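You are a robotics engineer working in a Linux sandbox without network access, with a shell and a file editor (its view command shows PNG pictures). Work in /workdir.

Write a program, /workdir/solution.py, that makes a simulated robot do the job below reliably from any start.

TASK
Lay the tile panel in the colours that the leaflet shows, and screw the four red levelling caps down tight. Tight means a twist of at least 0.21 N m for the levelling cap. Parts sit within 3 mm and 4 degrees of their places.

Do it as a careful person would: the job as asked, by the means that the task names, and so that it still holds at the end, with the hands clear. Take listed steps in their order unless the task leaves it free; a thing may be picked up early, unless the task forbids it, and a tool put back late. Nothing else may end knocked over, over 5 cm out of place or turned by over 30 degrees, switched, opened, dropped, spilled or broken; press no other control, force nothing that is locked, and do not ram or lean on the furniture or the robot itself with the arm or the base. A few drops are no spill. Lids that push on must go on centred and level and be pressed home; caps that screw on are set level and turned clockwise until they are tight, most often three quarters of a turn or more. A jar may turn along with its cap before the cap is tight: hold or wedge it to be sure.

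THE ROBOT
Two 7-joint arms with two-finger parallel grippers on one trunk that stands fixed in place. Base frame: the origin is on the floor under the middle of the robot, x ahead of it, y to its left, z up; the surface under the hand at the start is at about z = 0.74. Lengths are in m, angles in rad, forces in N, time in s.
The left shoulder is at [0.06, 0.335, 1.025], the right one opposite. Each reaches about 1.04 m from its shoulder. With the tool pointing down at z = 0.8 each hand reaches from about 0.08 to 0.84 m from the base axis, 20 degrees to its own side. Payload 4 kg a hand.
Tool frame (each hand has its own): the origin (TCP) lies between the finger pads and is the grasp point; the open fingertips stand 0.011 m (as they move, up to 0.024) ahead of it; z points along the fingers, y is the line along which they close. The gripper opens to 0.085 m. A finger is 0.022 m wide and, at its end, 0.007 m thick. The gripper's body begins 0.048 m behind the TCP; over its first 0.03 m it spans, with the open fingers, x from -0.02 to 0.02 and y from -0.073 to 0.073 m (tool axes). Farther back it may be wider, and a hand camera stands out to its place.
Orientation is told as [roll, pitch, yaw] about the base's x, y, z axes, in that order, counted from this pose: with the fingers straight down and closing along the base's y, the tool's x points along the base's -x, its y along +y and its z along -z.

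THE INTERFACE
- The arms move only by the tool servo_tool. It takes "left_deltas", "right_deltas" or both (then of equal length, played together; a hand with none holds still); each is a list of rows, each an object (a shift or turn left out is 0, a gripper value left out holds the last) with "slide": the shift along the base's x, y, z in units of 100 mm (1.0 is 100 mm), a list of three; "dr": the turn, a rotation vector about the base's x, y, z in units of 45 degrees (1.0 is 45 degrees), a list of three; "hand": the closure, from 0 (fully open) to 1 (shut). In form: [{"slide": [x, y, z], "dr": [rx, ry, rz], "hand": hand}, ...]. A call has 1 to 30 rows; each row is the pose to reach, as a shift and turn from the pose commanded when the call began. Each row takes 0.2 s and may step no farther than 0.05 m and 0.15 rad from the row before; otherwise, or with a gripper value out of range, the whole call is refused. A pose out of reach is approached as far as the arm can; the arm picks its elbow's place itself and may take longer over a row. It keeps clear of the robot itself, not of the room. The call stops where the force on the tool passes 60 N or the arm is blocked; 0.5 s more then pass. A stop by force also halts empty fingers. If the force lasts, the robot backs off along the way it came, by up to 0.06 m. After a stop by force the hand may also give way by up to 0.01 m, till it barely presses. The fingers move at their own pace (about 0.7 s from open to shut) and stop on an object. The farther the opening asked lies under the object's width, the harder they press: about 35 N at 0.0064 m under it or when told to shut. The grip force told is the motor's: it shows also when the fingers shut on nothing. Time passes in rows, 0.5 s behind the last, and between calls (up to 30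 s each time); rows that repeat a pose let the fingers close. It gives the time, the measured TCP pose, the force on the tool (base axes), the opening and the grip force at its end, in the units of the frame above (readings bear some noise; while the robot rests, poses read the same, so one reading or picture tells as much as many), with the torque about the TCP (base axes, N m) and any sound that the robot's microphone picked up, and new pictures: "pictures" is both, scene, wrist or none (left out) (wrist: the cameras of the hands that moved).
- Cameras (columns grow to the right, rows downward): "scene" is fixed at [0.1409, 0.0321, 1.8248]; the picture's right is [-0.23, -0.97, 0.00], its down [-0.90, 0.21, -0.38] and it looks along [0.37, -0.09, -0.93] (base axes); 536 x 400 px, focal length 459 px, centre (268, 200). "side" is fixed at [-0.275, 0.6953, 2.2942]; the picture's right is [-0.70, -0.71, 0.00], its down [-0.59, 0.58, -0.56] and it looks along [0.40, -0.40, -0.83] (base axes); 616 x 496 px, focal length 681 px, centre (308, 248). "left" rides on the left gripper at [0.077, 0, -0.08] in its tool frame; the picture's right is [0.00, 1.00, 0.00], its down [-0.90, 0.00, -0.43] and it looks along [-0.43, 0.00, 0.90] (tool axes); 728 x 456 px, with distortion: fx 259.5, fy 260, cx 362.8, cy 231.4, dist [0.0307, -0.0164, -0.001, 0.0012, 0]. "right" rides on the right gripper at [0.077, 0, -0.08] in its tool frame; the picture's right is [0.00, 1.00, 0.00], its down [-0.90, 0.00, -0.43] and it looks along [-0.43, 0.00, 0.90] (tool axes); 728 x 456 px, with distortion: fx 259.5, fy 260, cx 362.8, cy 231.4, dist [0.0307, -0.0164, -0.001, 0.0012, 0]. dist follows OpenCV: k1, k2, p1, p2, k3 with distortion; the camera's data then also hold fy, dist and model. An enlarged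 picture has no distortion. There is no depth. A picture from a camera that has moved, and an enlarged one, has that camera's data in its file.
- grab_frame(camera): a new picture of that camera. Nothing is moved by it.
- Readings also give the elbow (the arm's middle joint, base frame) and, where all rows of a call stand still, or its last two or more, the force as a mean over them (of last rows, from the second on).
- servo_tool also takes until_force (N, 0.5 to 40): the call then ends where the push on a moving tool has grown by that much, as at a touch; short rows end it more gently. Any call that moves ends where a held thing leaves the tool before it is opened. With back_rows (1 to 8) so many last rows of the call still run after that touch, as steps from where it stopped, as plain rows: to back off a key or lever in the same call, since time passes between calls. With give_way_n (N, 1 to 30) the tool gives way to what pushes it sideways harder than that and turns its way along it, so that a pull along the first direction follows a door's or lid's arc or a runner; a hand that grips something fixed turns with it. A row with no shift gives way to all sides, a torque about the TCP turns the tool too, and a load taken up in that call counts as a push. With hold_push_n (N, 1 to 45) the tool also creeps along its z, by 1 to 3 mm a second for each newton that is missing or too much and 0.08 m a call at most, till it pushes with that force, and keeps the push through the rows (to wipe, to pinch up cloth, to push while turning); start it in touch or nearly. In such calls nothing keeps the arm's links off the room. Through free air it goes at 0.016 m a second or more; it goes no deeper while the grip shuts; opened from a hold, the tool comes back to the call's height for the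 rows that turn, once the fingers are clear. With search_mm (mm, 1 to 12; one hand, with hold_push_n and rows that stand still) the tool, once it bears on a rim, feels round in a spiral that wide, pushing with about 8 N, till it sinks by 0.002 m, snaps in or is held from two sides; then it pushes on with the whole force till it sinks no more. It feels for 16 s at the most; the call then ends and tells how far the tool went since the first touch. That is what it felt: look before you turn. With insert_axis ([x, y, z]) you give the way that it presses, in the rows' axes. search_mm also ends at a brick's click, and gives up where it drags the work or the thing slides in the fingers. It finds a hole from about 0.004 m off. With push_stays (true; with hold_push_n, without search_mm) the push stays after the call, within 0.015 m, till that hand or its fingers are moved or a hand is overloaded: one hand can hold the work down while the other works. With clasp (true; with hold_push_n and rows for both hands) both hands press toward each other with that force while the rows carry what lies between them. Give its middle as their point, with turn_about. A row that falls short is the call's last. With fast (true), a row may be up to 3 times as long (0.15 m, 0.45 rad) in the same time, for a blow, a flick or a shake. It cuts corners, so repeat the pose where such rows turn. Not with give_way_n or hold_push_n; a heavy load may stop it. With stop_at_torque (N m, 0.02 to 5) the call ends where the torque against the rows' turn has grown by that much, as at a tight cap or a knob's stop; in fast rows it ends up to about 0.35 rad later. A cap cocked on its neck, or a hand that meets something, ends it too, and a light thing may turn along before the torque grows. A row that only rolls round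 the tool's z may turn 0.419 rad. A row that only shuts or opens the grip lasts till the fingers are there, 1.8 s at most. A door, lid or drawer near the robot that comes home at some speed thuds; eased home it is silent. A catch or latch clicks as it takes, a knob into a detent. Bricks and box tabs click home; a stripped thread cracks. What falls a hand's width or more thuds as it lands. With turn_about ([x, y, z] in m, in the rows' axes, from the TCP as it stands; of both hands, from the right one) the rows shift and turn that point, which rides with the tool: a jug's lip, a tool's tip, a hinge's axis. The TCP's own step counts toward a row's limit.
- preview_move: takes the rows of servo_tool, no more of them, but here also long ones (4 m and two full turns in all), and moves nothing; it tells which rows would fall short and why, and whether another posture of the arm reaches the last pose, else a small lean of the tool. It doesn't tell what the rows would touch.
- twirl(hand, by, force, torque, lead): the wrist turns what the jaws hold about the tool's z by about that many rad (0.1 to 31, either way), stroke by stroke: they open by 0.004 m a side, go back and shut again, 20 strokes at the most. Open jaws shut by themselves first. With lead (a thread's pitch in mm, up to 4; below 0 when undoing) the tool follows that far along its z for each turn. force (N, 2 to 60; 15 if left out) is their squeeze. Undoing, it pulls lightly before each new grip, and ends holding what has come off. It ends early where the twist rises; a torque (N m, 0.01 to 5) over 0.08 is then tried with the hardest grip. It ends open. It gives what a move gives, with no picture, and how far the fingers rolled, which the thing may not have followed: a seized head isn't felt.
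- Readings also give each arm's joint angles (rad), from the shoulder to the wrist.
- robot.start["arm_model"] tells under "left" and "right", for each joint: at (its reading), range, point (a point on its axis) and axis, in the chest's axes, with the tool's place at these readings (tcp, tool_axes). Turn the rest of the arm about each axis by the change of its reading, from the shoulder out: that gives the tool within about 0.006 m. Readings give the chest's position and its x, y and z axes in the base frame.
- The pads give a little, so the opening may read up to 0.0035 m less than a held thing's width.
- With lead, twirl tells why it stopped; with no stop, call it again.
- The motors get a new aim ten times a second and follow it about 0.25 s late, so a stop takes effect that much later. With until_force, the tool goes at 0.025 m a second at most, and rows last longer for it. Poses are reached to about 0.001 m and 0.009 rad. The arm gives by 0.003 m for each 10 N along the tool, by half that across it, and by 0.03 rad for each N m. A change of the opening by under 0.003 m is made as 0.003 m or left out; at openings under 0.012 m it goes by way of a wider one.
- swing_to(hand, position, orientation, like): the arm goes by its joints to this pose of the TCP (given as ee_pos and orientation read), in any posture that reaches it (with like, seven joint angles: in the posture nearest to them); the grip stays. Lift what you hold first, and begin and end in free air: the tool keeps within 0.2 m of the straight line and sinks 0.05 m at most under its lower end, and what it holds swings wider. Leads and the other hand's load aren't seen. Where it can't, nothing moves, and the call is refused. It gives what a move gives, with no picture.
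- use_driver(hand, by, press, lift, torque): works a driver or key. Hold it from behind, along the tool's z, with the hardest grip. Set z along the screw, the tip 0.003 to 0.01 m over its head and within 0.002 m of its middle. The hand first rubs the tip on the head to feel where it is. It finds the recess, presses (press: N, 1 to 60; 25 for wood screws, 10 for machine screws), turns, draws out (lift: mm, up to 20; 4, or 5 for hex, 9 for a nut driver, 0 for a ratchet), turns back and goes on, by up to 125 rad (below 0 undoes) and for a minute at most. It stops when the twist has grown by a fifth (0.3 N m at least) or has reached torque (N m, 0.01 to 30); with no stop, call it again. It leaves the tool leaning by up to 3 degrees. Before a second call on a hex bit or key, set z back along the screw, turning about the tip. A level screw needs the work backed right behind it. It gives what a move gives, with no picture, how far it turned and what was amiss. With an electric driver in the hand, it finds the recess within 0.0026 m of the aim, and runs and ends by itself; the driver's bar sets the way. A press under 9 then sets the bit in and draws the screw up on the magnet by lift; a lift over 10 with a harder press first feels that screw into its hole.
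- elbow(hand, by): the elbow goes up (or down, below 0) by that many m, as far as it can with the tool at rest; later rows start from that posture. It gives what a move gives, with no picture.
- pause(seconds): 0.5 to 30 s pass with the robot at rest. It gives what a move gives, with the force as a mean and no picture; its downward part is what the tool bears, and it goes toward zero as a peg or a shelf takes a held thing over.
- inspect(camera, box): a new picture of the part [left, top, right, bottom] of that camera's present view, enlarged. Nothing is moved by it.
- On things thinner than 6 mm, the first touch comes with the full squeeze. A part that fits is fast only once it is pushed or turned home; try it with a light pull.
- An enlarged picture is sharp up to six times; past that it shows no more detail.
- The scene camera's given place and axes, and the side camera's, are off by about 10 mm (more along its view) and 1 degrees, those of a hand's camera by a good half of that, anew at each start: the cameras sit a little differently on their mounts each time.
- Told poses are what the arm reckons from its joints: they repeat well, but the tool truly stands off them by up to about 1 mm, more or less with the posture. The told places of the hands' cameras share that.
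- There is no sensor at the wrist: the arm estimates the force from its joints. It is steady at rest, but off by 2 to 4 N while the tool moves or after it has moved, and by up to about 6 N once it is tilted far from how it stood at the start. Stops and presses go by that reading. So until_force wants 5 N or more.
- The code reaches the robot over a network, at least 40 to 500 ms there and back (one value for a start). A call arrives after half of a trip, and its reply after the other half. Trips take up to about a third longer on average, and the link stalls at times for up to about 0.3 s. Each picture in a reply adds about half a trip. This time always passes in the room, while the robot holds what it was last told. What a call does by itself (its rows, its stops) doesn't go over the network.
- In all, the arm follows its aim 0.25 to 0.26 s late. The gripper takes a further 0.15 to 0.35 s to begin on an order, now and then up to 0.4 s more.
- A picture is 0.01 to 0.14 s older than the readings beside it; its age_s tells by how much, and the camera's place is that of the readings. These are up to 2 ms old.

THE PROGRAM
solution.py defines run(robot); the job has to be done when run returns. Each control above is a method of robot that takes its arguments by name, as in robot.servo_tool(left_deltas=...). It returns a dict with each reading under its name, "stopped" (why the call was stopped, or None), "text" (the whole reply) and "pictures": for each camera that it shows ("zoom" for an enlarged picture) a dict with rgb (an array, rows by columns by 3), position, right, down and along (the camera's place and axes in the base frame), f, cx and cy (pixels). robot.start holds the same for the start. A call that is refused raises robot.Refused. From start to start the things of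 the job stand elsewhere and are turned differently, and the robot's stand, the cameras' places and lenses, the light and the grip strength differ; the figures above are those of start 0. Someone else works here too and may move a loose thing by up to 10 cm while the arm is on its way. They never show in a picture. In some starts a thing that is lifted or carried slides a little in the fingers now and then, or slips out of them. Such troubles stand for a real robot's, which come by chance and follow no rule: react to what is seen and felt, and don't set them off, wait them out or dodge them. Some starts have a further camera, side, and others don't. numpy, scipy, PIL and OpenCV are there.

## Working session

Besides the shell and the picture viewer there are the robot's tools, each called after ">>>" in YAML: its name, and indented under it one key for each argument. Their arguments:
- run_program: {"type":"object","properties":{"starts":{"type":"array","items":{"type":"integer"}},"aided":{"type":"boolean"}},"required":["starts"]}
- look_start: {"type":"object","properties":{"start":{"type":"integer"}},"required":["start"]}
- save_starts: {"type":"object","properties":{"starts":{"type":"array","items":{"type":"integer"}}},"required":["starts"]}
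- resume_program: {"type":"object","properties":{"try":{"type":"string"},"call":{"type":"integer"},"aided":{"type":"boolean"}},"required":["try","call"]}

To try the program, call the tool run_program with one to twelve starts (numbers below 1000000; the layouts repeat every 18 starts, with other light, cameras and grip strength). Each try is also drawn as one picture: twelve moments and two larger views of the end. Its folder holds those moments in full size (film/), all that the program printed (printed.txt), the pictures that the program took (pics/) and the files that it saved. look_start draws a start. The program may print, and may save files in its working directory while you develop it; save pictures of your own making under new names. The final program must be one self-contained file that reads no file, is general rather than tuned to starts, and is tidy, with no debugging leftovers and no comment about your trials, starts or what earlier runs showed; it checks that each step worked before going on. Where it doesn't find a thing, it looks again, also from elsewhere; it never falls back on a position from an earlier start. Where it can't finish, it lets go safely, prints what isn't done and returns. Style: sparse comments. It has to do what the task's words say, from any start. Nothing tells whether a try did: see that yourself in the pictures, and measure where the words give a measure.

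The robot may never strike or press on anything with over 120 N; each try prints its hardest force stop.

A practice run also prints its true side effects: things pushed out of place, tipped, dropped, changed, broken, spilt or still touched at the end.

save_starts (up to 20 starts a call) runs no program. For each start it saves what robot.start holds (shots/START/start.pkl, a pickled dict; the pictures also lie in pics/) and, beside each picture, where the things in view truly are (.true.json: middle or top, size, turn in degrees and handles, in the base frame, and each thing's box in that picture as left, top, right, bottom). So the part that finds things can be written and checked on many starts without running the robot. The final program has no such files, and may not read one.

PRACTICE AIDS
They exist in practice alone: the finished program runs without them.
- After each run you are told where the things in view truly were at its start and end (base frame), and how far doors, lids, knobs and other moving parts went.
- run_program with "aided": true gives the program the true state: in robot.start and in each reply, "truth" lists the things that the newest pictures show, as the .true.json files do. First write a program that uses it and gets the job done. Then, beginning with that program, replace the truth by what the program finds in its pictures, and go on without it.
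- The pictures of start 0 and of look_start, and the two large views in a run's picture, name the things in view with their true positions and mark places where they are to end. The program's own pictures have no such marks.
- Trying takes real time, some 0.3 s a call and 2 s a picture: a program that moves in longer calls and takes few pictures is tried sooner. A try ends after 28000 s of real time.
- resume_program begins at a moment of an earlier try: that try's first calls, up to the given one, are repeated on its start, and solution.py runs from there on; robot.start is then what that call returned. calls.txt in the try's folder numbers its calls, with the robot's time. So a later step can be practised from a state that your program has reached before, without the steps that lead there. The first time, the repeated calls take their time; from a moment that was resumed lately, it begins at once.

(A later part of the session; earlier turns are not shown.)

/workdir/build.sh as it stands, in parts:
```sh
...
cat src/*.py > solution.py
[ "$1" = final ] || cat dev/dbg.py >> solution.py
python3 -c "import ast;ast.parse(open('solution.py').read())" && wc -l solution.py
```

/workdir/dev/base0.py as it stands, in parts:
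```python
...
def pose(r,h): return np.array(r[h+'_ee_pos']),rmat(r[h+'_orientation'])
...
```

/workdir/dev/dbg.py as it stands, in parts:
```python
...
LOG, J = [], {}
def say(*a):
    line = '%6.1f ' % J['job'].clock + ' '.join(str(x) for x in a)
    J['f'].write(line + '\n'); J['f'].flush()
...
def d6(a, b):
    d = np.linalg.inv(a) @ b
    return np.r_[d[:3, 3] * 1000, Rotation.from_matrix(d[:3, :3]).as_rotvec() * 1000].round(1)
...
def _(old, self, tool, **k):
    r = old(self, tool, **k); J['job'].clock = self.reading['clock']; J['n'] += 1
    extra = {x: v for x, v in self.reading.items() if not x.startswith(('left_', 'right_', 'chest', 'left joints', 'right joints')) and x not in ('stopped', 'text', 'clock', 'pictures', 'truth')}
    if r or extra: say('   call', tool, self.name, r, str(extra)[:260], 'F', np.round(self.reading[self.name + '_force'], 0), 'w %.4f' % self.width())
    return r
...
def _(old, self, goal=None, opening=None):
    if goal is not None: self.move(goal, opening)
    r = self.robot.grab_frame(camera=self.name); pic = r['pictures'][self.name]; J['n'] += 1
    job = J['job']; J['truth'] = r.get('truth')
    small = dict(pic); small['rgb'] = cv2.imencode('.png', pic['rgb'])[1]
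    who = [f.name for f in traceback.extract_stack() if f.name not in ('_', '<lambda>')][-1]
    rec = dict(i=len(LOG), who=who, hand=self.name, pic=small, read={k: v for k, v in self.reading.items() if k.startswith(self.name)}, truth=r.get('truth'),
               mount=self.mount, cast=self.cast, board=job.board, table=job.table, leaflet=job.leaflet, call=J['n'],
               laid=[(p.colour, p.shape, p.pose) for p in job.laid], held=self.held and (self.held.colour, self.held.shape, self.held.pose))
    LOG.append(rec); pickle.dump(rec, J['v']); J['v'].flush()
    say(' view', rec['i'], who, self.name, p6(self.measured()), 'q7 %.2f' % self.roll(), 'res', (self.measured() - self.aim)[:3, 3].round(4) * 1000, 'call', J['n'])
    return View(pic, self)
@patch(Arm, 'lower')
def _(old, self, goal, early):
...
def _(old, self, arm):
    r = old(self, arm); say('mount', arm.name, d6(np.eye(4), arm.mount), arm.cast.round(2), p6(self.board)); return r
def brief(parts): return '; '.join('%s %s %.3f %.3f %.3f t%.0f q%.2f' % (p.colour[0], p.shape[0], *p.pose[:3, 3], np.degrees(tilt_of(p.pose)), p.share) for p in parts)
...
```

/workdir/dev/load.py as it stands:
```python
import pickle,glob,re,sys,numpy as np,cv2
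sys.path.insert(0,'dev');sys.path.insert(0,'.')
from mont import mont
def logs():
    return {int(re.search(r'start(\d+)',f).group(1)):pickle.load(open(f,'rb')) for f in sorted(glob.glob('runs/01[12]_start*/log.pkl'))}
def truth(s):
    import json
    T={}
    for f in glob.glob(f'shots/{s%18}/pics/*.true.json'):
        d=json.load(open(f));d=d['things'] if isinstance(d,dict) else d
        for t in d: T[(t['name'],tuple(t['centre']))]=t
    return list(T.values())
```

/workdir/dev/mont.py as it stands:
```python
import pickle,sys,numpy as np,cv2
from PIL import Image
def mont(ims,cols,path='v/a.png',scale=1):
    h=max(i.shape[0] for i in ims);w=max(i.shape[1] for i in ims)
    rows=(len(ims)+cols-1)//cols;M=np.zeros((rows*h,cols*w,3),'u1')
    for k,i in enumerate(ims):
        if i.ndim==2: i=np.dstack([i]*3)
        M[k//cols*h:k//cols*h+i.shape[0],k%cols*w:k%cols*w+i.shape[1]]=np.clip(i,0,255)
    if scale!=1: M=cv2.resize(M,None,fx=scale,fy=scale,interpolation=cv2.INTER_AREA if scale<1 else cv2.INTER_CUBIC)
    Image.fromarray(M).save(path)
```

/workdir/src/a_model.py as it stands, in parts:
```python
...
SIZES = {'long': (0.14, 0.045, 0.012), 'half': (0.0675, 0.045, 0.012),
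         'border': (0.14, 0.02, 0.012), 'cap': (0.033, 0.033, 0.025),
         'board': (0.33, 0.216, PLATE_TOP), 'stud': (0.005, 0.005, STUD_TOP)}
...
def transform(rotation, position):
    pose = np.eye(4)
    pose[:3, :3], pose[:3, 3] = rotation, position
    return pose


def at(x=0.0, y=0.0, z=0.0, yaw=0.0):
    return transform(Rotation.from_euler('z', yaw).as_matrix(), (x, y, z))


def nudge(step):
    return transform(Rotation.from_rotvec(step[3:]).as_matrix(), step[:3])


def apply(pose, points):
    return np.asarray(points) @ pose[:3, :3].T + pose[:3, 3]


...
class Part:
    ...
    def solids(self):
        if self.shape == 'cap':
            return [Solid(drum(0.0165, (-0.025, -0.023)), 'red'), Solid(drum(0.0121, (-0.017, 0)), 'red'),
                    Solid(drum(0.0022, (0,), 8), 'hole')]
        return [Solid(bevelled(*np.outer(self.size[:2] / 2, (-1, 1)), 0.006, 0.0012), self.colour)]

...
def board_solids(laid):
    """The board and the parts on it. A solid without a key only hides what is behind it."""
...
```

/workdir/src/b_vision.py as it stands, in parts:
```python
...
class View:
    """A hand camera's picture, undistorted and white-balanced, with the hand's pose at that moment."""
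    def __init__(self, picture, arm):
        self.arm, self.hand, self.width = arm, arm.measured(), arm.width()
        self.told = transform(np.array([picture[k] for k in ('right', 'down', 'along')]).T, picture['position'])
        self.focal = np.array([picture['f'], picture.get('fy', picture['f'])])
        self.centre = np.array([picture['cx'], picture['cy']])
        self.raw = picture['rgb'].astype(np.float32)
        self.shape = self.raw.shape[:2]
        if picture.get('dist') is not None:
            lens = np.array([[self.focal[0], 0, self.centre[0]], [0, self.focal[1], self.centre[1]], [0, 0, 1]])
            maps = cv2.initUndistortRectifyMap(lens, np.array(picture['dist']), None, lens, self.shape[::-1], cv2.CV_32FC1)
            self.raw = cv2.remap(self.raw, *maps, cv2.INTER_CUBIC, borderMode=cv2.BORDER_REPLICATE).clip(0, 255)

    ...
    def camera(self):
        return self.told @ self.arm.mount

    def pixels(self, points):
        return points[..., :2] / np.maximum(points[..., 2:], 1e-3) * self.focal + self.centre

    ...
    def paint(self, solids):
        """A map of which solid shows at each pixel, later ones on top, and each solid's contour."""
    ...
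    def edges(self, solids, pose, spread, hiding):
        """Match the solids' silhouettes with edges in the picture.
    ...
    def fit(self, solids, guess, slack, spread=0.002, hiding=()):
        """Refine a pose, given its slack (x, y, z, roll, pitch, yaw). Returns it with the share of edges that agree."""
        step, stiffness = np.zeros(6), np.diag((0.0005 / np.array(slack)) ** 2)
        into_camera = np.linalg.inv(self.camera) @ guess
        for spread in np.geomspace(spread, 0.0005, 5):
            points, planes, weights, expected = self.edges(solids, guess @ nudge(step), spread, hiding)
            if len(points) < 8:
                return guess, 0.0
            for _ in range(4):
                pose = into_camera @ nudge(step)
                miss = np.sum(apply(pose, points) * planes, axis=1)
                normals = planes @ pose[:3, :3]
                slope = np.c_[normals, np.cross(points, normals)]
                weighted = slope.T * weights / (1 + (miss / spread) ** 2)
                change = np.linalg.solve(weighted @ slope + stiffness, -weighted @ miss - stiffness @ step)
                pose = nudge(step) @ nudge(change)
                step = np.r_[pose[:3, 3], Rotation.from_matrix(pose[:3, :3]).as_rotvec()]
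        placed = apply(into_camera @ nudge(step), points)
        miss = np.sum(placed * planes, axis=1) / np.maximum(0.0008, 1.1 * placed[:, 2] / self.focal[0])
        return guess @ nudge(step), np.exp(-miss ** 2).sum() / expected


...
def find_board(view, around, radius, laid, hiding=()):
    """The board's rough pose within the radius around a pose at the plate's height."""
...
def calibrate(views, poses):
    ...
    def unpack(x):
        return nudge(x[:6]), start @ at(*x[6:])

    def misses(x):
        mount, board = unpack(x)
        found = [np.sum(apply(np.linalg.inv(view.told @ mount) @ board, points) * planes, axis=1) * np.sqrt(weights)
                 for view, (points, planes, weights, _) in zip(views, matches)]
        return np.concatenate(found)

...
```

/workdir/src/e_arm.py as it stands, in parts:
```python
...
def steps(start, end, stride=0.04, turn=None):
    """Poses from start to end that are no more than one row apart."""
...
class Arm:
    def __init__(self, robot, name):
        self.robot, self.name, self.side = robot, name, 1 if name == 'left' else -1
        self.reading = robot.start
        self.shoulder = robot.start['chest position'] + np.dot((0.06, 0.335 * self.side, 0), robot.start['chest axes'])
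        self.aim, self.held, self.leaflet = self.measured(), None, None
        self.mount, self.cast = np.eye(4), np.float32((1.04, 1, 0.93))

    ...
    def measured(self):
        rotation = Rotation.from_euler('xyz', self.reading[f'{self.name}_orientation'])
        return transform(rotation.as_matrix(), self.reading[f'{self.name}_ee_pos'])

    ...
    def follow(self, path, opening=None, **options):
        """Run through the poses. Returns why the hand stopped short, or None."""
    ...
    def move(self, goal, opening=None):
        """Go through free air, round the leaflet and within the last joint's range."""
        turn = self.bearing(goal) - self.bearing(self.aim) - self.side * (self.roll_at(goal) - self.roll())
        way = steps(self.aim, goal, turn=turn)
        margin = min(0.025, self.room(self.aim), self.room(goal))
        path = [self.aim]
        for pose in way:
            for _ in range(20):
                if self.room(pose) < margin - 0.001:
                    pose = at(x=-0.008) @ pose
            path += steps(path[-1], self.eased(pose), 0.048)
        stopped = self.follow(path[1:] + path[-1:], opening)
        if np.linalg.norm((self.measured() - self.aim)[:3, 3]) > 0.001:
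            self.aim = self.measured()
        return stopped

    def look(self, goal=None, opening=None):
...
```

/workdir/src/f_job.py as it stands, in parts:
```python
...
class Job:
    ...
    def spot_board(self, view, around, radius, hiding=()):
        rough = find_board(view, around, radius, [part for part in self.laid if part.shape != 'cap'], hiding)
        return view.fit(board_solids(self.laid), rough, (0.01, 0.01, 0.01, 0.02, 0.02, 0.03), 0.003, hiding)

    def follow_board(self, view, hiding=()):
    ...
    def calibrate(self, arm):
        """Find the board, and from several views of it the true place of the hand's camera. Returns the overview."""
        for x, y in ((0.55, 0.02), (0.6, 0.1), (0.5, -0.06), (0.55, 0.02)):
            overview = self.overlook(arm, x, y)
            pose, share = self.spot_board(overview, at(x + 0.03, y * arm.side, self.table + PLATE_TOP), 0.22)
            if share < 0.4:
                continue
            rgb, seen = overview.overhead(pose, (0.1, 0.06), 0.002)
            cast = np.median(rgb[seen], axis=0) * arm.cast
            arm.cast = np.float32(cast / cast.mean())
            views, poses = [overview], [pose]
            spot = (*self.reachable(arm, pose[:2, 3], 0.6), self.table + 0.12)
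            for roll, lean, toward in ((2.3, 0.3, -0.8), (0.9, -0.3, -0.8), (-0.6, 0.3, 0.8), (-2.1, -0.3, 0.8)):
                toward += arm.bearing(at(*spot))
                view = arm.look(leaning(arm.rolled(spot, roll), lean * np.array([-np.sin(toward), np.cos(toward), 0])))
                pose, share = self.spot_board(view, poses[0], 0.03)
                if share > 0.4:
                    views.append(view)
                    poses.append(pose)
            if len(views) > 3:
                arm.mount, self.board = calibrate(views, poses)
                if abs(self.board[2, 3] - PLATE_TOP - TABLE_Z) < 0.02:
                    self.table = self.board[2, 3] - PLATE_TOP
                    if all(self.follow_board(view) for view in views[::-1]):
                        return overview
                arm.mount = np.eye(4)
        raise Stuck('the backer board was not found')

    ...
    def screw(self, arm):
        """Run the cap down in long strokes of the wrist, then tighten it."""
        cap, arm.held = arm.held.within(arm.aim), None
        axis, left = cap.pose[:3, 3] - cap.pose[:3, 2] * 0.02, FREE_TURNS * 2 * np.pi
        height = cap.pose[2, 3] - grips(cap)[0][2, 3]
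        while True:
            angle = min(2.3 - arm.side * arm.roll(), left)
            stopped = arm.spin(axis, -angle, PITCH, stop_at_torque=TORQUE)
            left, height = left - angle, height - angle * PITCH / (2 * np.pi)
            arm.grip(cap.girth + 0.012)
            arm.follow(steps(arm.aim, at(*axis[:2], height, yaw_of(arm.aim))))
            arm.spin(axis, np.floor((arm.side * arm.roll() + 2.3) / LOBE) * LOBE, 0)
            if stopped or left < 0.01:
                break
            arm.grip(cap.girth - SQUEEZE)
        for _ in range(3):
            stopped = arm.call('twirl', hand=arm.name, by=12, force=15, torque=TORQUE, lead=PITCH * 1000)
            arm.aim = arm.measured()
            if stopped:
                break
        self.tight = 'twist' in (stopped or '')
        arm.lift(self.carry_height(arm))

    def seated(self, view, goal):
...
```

```bash
cd /workdir && cat > dev/rl.py <<'E'
import sys;sys.path.insert(0,'dev')
from load import *
import time
exec(''.join(open(f).read() for f in sorted(glob.glob('src/*.py'))))
np.set_printoptions(suppress=True,linewidth=170)
def views(run):
    f=open(glob.glob(f'runs/{run}*/views.pkl')[0],'rb');out=[]
    while True:
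        try: out.append(pickle.load(f))
        except Exception: return out
class FA(Arm):
    def __init__(s,r):
        s.name=r['hand'];s.side=1 if s.name=='left' else -1;s.reading=r['read'];s.mount=r['mount'];s.cast=r['cast'];s.shoulder=np.array([0.06,0.335*s.side,1.025]);s.aim=s.measured();s.leaflet=r['leaflet'];s.held=None
        s.lens=r.get('lens',LENS)
LENS=None
def mk(r):
    p=dict(r['pic']);p['rgb']=cv2.imdecode(p['rgb'],1);return View(p,FA(r))
def mkjob(r,v):
    j=Job.__new__(Job);j.board=r['board'];j.table=r['table'];j.leaflet=r['leaflet'];j.laid=[Part(*x) for x in r['laid']];j.loose=[];j.failed=[]
    o=FA(r);o.side*=-1;o.shoulder=o.shoulder*(1,-1,1);j.arms=[v.arm,o];return j
def draw(v,solids,im=None,col=(0,255,255),z=1):
    im=cv2.resize(v.raw,None,fx=z,fy=z,interpolation=cv2.INTER_CUBIC).clip(0,255).astype('u1') if im is None else im
    for c in v.paint(solids)[1][:len(solids)]:
        if len(c)>2: cv2.polylines(im,[np.round(((v.pixels(c)+.5)*z-.5)*16).clip(-1e6,1e6).astype('i4')],True,col,1,cv2.LINE_AA,4)
    return im
def diff(a,b):
    d=np.linalg.inv(a)@b;return np.r_[d[:3,3]*1000,Rotation.from_matrix(d[:3,:3]).as_rotvec()*1000].round(1)
def tparts(r):
    out=[]
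    for t in r['truth'] or []:
        n=t['name'].split();sh={'wall':'long','half':'half','border':'border','cap':'cap'}.get(n[1])
        if sh is None: continue
        p=Part('red' if sh=='cap' else n[0],sh,at(*t['centre'][:2],t['centre'][2]+SIZES[sh][2]/2,np.radians(t['yaw'])));p.tilt=t['tilt'];out.append(p)
    return out
E
cat > /tmp/l.py <<'E'
exec(open('dev/rl.py').read())
for run in('013_start0','013_start3'):
  V=views(run)
  N=transform(np.array([[0,1,0],[0.9,0,0.43],[0.43,0,-0.9]]).T,(-0.077,0,0.08))
  for r in V[14:34]+V[66:76]:
    v=mk(r);L=np.linalg.inv(v.hand)@v.told
    if r is V[14]: L0=L;print(L.round(4))
    print(r['i'],r['who'][:5],r['hand'][0],diff(np.eye(4),L@np.linalg.inv(L0))[[0,1,2,5]],round(r['pic']['age_s'],2),end=' | ')
  print()
E
python3 /tmp/l.py
```

```text
[[-0.0002  0.9025  0.4307 -0.0773]
 [ 1.     -0.0006  0.0017  0.0012]
 [ 0.0018  0.4307 -0.9026  0.0795]
 [ 0.      0.      0.      1.    ]]
14 read_ l [ 0.  0.  0. -0.] 0.09 | 15 fetch l [ 1.4 -0.8  0.6 -1.6] 0.09 | 16 pick l [ 1.5 -0.9  0.5 -0.7] 0.1 | 17 hover l [ 1.6 -1.5  0.2 -0.6] 0.07 | 18 insta l [ 1.5 -1.1  0.5  0. ] 0.08 | 19 fetch l [ 1.4 -1.   0.3 -0.1] 0.09 | 20 pick l [ 1.8 -1.   0.2  0.3] 0.09 | 21 hover l [ 1.7 -1.3  0.3 -0.8] 0.07 | 22 insta l [ 1.7 -0.7  0.5  0.3] 0.1 | 23 fetch r [ 0.3 -0.4  0.6 -0.9] 0.09 | 24 pick r [ 0.4 -0.3 -0.  -0.6] 0.08 | 25 hover r [ 0.4 -2.2  0.5  0.3] 0.07 | 26 insta r [ 0.4 -2.2  0.2 -0.6] 0.07 | 27 overl l [ 1.5 -0.9  0.5 -0.5] 0.07 | 28 overl l [ 1.8 -0.9  0.4 -0.2] 0.07 | 29 overl l [ 1.4 -1.1  0.7  0.6] 0.1 | 30 overl r [ 0.3 -2.2  0.2 -1.5] 0.07 | 31 overl r [ 0.5 -2.3  0.3  0.4] 0.07 | 32 overl r [ 0.5 -2.1  0.4  0. ] 0.09 | 33 fetch r [ 0.3 -2.2  0.5  0.4] 0.09 | 66 fetch r [ 0.5 -0.9  0.8 -1.5] 0.07 | 67 pick r [ 0.8 -0.7  0.6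 -0.2] 0.09 | 68 hover r [-0.4 -1.8  0.1 -0.1] 0.09 | 69 hover r [-0.5 -1.2  0.2 -1. ] 0.09 | 70 insta r [ 1.1 -1.2  0.4  0.1] 0.06 | 71 fetch r [ 0.9 -1.   0.5  0.5] 0.08 | 72 pick r [ 1.1 -0.9  0.5 -0.6] 0.07 | 73 hover r [-0.5 -1.8  0.1  0.2] 0.06 | 74 hover r [-0.5 -1.3  0.5 -0.3] 0.07 | 75 insta r [ 0.7 -1.9  0.1  1.2] 0.07 | 
[[ 0.0002  0.9024  0.4307 -0.0759]
 [ 1.      0.0001 -0.0006 -0.0007]
 [-0.0004  0.4307 -0.9024  0.0791]
 [ 0.      0.      0.      1.    ]]
14 read_ l [0. 0. 0. 0.] 0.05 | 15 fetch l [-1.3 -0.7  0.9 -0.9] 0.05 | 16 pick l [-1.3 -0.6  0.4 -0.3] 0.03 | 17 hover l [-1.5 -0.3  0.7  0.6] 0.04 | 18 insta l [-1.6 -0.5  0.4 -0.9] 0.02 | 19 fetch l [-1.5 -0.8  0.7 -0.4] 0.05 | 20 pick l [-1.2 -0.5  1.3 -0.8] 0.03 | 21 hover l [-1.3 -0.8  0.7 -0.9] 0.03 | 22 insta l [-1.5 -0.2  0.6 -1.1] 0.03 | 23 fetch r [-1.4 -0.1  1.  -0.9] 0.03 | 24 pick r [-1.2  0.1  0.5 -0.5] 0.04 | 25 fetch l [-1.9 -0.6  1.5 -0.3] 0.04 | 26 pick l [-1.7 -0.1  0.4 -0.5] 0.02 | 27 hover l [-1.9 -0.2  0.7 -0.4] 0.03 | 28 insta l [-1.5 -0.2  0.4 -1. ] 0.02 | 29 overl l [-1.4 -0.6  0.7 -1.9] 0.04 | 30 overl l [-1.5 -0.4  0.9  0.8] 0.04 | 31 overl l [-1.4 -0.4  0.6 -0.1] 0.02 | 32 overl r [-1.7  1.2  1.  -2.1] 0.02 | 33 overl r [-1.6  1.1  0.7 -0.3] 0.04 | 66 revie r [-1.2  1.4  0.5 -0. ] 0.04 | 67 fetch r [-2.   1.1  1.  -0.2] 0.02 | 68 pick r [-1.5  1.2  0.7 -0.1] 0.04 | 69 hover r [-0.7  1.6  0.6 -1.4] 0.05 | 70 insta r [-1.1 -0.1  0.6 -0.3] 0.04 | 71 fetch r [-0.5  0.1 -0.1 -0.3] 0.05 | 72 pick r [-0.9 -0.3  0.2 -0.1] 0.04 | 73 fetch l [-1.5  1.5  0.5 -0.3] 0.04 | 74 pick l [-2.   1.5  0.6 -0.2] 0.02 | 75 hover l [-0.3  1.6  0.6 -1.2] 0.03 | 
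```

```bash
cd /workdir && python3 - <<'E'
s=open('src/b_vision.py').read()
s=s.replace("""        self.told = transform(np.array([picture[k] for k in ('right', 'down', 'along')]).T, picture['position'])
""","""        if arm.mount is None:
            told = transform(np.array([picture[k] for k in ('right', 'down', 'along')]).T, picture['position'])
            arm.mount = np.linalg.inv(self.hand) @ told
""")
s=s.replace("return self.told @ self.arm.mount","return self.hand @ self.arm.mount")
s=s.replace("return nudge(x[:6]), start","return views[0].arm.mount @ nudge(x[:6]), start").replace("view.told @ mount","view.hand @ mount")
open('src/b_vision.py','w').write(s)
s=open('src/e_arm.py').read()
s=s.replace("self.mount, self.cast = np.eye(4), ","self.mount, self.cast = None, ")
s=s.replace("""        if np.linalg.norm((self.measured() - self.aim)[:3, 3]) > 0.001:
            self.aim = self.measured()
        return stopped
""","""        off = step_of(np.linalg.inv(self.aim) @ self.measured())
        self.aim = self.aim @ nudge(off if np.linalg.norm(off[:3]) > 0.0025 else 0.25 * off)
        return stopped
""")
s=s.replace("""        for _ in range(3):
            before = self.measured()[2, 3]
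            if not self.follow(steps(self.aim, goal, 0.0016), until_force=6):
                break
            if self.aim[2, 3] - goal[2, 3] < early or before - self.aim[2, 3] < 0.002:
                break
""","""        for _ in range(3):
            start = self.aim
            if not self.follow(steps(start, goal, 0.0016), until_force=6):
                break
            self.aim = min(steps(start, goal, 0.0002), key=lambda pose: abs(pose[2, 3] - self.aim[2, 3]))
            if self.aim[2, 3] - goal[2, 3] < early or start[2, 3] - self.aim[2, 3] < 0.002:
                break
""")
open('src/e_arm.py','w').write(s)
s=open('src/a_model.py').read()
s=s.replace("""def apply(""","""def step_of(pose):
    return np.r_[pose[:3, 3], Rotation.from_matrix(pose[:3, :3]).as_rotvec()]


def apply(""")
open('src/a_model.py','w').write(s)
s=open('src/b_vision.py').read()
s=s.replace("""                pose = nudge(step) @ nudge(change)
                step = np.r_[pose[:3, 3], Rotation.from_matrix(pose[:3, :3]).as_rotvec()]
""","""                step = step_of(nudge(step) @ nudge(change))
""")
open('src/b_vision.py','w').write(s)
s=open('src/f_job.py').read()
s=s.replace("""                arm.mount, self.board = calibrate(views, poses)
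""","""                told = arm.mount
                arm.mount, self.board = calibrate(views, poses)
""").replace("arm.mount = np.eye(4)","arm.mount = told")
open('src/f_job.py','w').write(s)
s=open('dev/dbg.py').read()
s=s.replace("    job = J['job']; J['truth']","    view = View(pic, self); job = J['job']; J['truth']").replace("    return View(pic, self)\n","    return view\n")
s=s.replace("r = old(self, arm); say('mount', arm.name, d6(np.eye(4), arm.mount)","m = arm.mount; r = old(self, arm); say('mount', arm.name, d6(m, arm.mount)")
s=s.replace("""    if r or extra: say('   call', tool, self.name, r, str(extra)[:260],""","""    extra = {x: v for x, v in extra.items() if not x.startswith('stopped')}
    if r or extra: say('   call', tool, self.name, 'touch' if 'changed by as much' in str(r) else r, str(extra)[:260] if extra else '',""")
open('dev/dbg.py','w').write(s)
E
cat >> dev/rl.py <<'E'
def recal(V):
    """old logs: calibrate afresh with the rigid camera"""
    for h in('left','right'):
        I=[r['i'] for r in V if r['hand']==h and r['who']=='calibrate'];R=[V[i] for i in [I[0]-1]+I]
        R[0]['mount']=None;v0=mk(R[0]);vs=[v0]
        for r in R[1:]: v=mk(r);v.arm=v0.arm;vs.append(v)
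        v0.arm.cast=R[-1]['cast'];B=V[20]['board']
        P=[v.fit(board_solids([]),find_board(v,B,0.03,[]),(0.01,0.01,0.01,0.02,0.02,0.03),0.003)[0] for v in vs]
        m,B=calibrate(vs,P)
        for r in V:
            if r['hand']==h: r['mount']=m;r['cast']=v0.arm.cast;r['B']=B
    return V
E
cat > /tmp/l.py <<'E'
exec(open('dev/rl.py').read())
for run in('013_start0','013_start3'):
  V=recal(views(run));pickle.dump(V,open(f'dev/{run}.pkl','wb'))
  print(V[0]['B'][:3,3],V[3]['B'][:3,3],[t['centre'] for t in V[4]['truth'] if 'backer' in t['name']])
  for r in V:
    if not r['held'] or r['who']!='pick': continue
    v=mk(r);p=Part(*r['held']);T=max(tparts(r),key=lambda t:t.pose[2,3]);H=np.linalg.inv(v.hand)@T.pose
    so=p.solids();b,q=v.fit(so,v.hand@p.pose,(0.01,0.002,1e-5,1e-5,1e-5,0.002),0.002)
    f,qf=v.fit(so,b,(0.01,0.001,0.003,1e-4,0.1,0.002),0.002)
    o=[]
    if p.shape!='cap':
        pts,pl,w,n=v.edges(so,b,0.001,());ic=np.linalg.inv(v.camera)@b;m_=np.sum(apply(ic,pts)*pl,1);N=pl@ic[:3,:3]
        for ax,sg in((1,1),(1,-1),(0,1),(0,-1)):
            sel=(abs(N[:,ax])>abs(N[:,1-ax]))&(pts[:,ax]*sg>0);o.append(np.median(-m_[sel]/N[sel,ax])*sg*1000 if sel.any() else 0)
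        o=np.round([o[0]+o[1],o[2]+o[3]],1)
    print(r['hand'][0],p,'true',(H[:3,3]*1000).round(1),T.tilt,'flat',diff(v.hand,b)[:3],round(q,2),'free',diff(v.hand,f)[[0,1,2,4]],round(qf,2),o)
E
python3 /tmp/l.py
```

```text
[0.53406877 0.01320243 0.761766  ] [0.53399393 0.01364331 0.76107919] [[0.535, 0.013, 0.763]]
l green long tile true [ -1.8  -0.4 -17. ] 0 flat [ -1.5   0.6 -16.9] 0.63 free [ -1.3   0.7 -19.1 -16. ] 0.94 [-1.3 -1.1]
l white long tile true [ -1.2   0.  -17.4] 0 flat [ -0.9   0.7 -16.6] 0.63 free [ -0.7   0.7 -18.8 -12.8] 0.95 [-1.3 -1.3]
r white half tile true [ -1.3   0.  -17.9] 0 flat [  0.7  -0.  -17.2] 0.92 free [  0.7  -0.  -17.4 -17.4] 0.97 [-0.5  0.5]
r yellow long tile true [-20.5   0.2 -16.6] 0 flat [-19.7  -0.3 -17. ] 0.81 free [-20.   -0.4 -17.5 -12. ] 0.84 [-0.7  0.4]
r green half tile true [ -4.    0.2 -14.6] 0 flat [  1.    0.1 -16.6] 0.81 free [  1.1   0.2 -17.  -22.6] 0.9 [-0.7  0.6]
l white long tile true [-19.2   0.2 -17.7] 0 flat [-18.6  -0.  -17.1] 0.75 free [-18.7   0.1 -18.5 -12.3] 0.9 [-0.9 -0.7]
l green long tile true [-18.9  -0.1 -18.2] 0 flat [-18.7  -0.2 -17.4] 0.69 free [-18.9  -0.2 -19.1 -21.4] 0.92 [-1. -1.]
r blue border tile true [ -0.8  -0.4 -19.5] 0 flat [ -0.1  -0.8 -19.5] 0.83 free [  0.1  -0.7 -21.4 -20.1] 0.95 [-0.7 -0.7]
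r blue border tile true [  1.1   0.6 -19.4] 0 flat [  2.1  -0.8 -19.5] 0.86 free [  2.4  -0.7 -21.3 -17.8] 0.96 [-0.6 -0.7]
r blue border tile true [ -1.3  -0.4 -14.6] 8 flat [  1.1  -0.7 -19.2] 0.86 free [  0.9  -0.8 -17.7   7. ] 0.95 [0.4 2. ]
r levelling cap true [ -0.5  -0.6 -12.9] 0 flat [  0.   -0.2 -12.5] 0.85 free [  2.1  -0.2 -15.   36.7] 0.91 []
r levelling cap true [ -0.5   0.1 -12.9] 0 flat [ -0.6  -0.3 -12.2] 0.81 free [  1.7  -0.2 -15.1  45.5] 0.93 []
r levelling cap true [ -0.1   0.4 -12.1] 0 flat [ -0.1  -0.1 -11.7] 0.89 free [  1.4  -0.1 -13.4  40.6] 0.94 []
r levelling cap true [  0.6  -0.4 -11.6] 0 flat [  0.5  -0.2 -11.5] 0.85 free [  2.7  -0.1 -14.2  48. ] 0.91 []
[0.59794286 0.08564896 0.76157068] [0.59718434 0.08699633 0.76160644] [[0.598, 0.086, 0.763]]
l green long tile true [ -0.7  -0.9 -17.7] 0 flat [  0.9   0.6 -16.5] 0.82 free [  1.    0.6 -17.6  -2.3] 0.97 [-0.7 -0.9]
l white long tile true [ -1.   -0.5 -15.7] 0 flat [  0.4   0.5 -16.3] 0.92 free [  0.5   0.5 -17.   -7.8] 0.98 [-0.4 -0.4]
r white half tile true [ -1.1  -0.2 -16.9] 0 flat [ -1.   -0.3 -17.4] 0.65 free [ -0.6  -0.2 -16.7 -83.4] 0.91 [-0.2  2.3]
l white half tile true [ -3.7   0.3 -17.8] 9 flat [  0.4   0.3 -17.1] 0.75 free [  0.3   0.3 -16.8 -30.2] 0.96 [-0.4  1.3]
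r yellow long tile true [-19.6  -0.5 -17.8] 0 flat [-18.5  -0.1 -17.2] 0.9 free [-18.5  -0.1 -17.8 -11.2] 0.93 [-0.4 -0.1]
r green half tile true [ -1.3  -0.4 -17.1] 0 flat [  1.8  -0.2 -17.1] 0.84 free [  2.1  -0.4 -18.  -26.7] 0.98 [-0.8  0.7]
l white long tile true [ 35.4  -0.  -16.6] 0 flat [ 35.3   1.4 -17.1] 0.75 free [ 36.    1.3 -18.3  -9.3] 0.81 [-0.5 -0.7]
l green long tile true [-20.1  -0.4 -17.6] 0 flat [-19.6   0.7 -17. ] 0.86 free [-19.7   0.7 -17.9  -4.8] 0.94 [-0.7 -0.4]
r blue border tile true [ -1.1  -0.2 -18.7] 0 flat [  0.5  -0.1 -18.7] 0.89 free [  0.7  -0.2 -20.   -9.2] 0.96 [-0.4 -0.7]
l blue border tile true [ -0.6   0.4 -19.1] 0 flat [  0.9   0.3 -19.1] 0.96 free [  1.    0.3 -19.6  -5.9] 0.97 [-0.2 -0.2]
r blue border tile true [  0.3   0.3 -18.9] 0 flat [  1.6  -0.1 -18.6] 0.85 free [  1.9  -0.3 -20.7 -19.9] 0.96 [-0.6 -0.6]
l blue border tile true [ -1.7   1.  -19. ] 0 flat [  0.1   0.3 -19.8] 0.96 free [  0.3   0.3 -20.1   1.5] 0.97 [-0.2 -0.3]
r levelling cap true [  0.1   0.4 -11.4] 0 flat [  0.2  -0.1 -11.5] 0.84 free [  1.6  -0.1 -12.9  35.6] 0.89 []
r levelling cap true [  0.5  -0.1 -12.9] 0 flat [  0.2  -0.1 -12.3] 0.84 free [  1.9  -0.1 -14.2  42.7] 0.9 []
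l levelling cap true [  1.7  -0.2 -12.3] 0 flat [  1.3   0.2 -12.1] 0.92 free [  2.3   0.2 -12.9  33.1] 0.94 []
r levelling cap true [  1.1   0.2 -13.4] 0 flat [  0.5  -0.  -12.9] 0.83 free [  2.3  -0.  -14.9  34.9] 0.9 []
r levelling cap true [ -0.3  -0.6 -10.8] 2 flat [ -0.2   0.1 -11.7] 0.87 free [  0.9   0.  -12.5  35.4] 0.9 []
l levelling cap true [ -0.4  -1.  -12.1] 0 flat [ -0.2   0.4 -11.4] 0.87 free [  1.3   0.4 -12.8  38.3] 0.92 []
```

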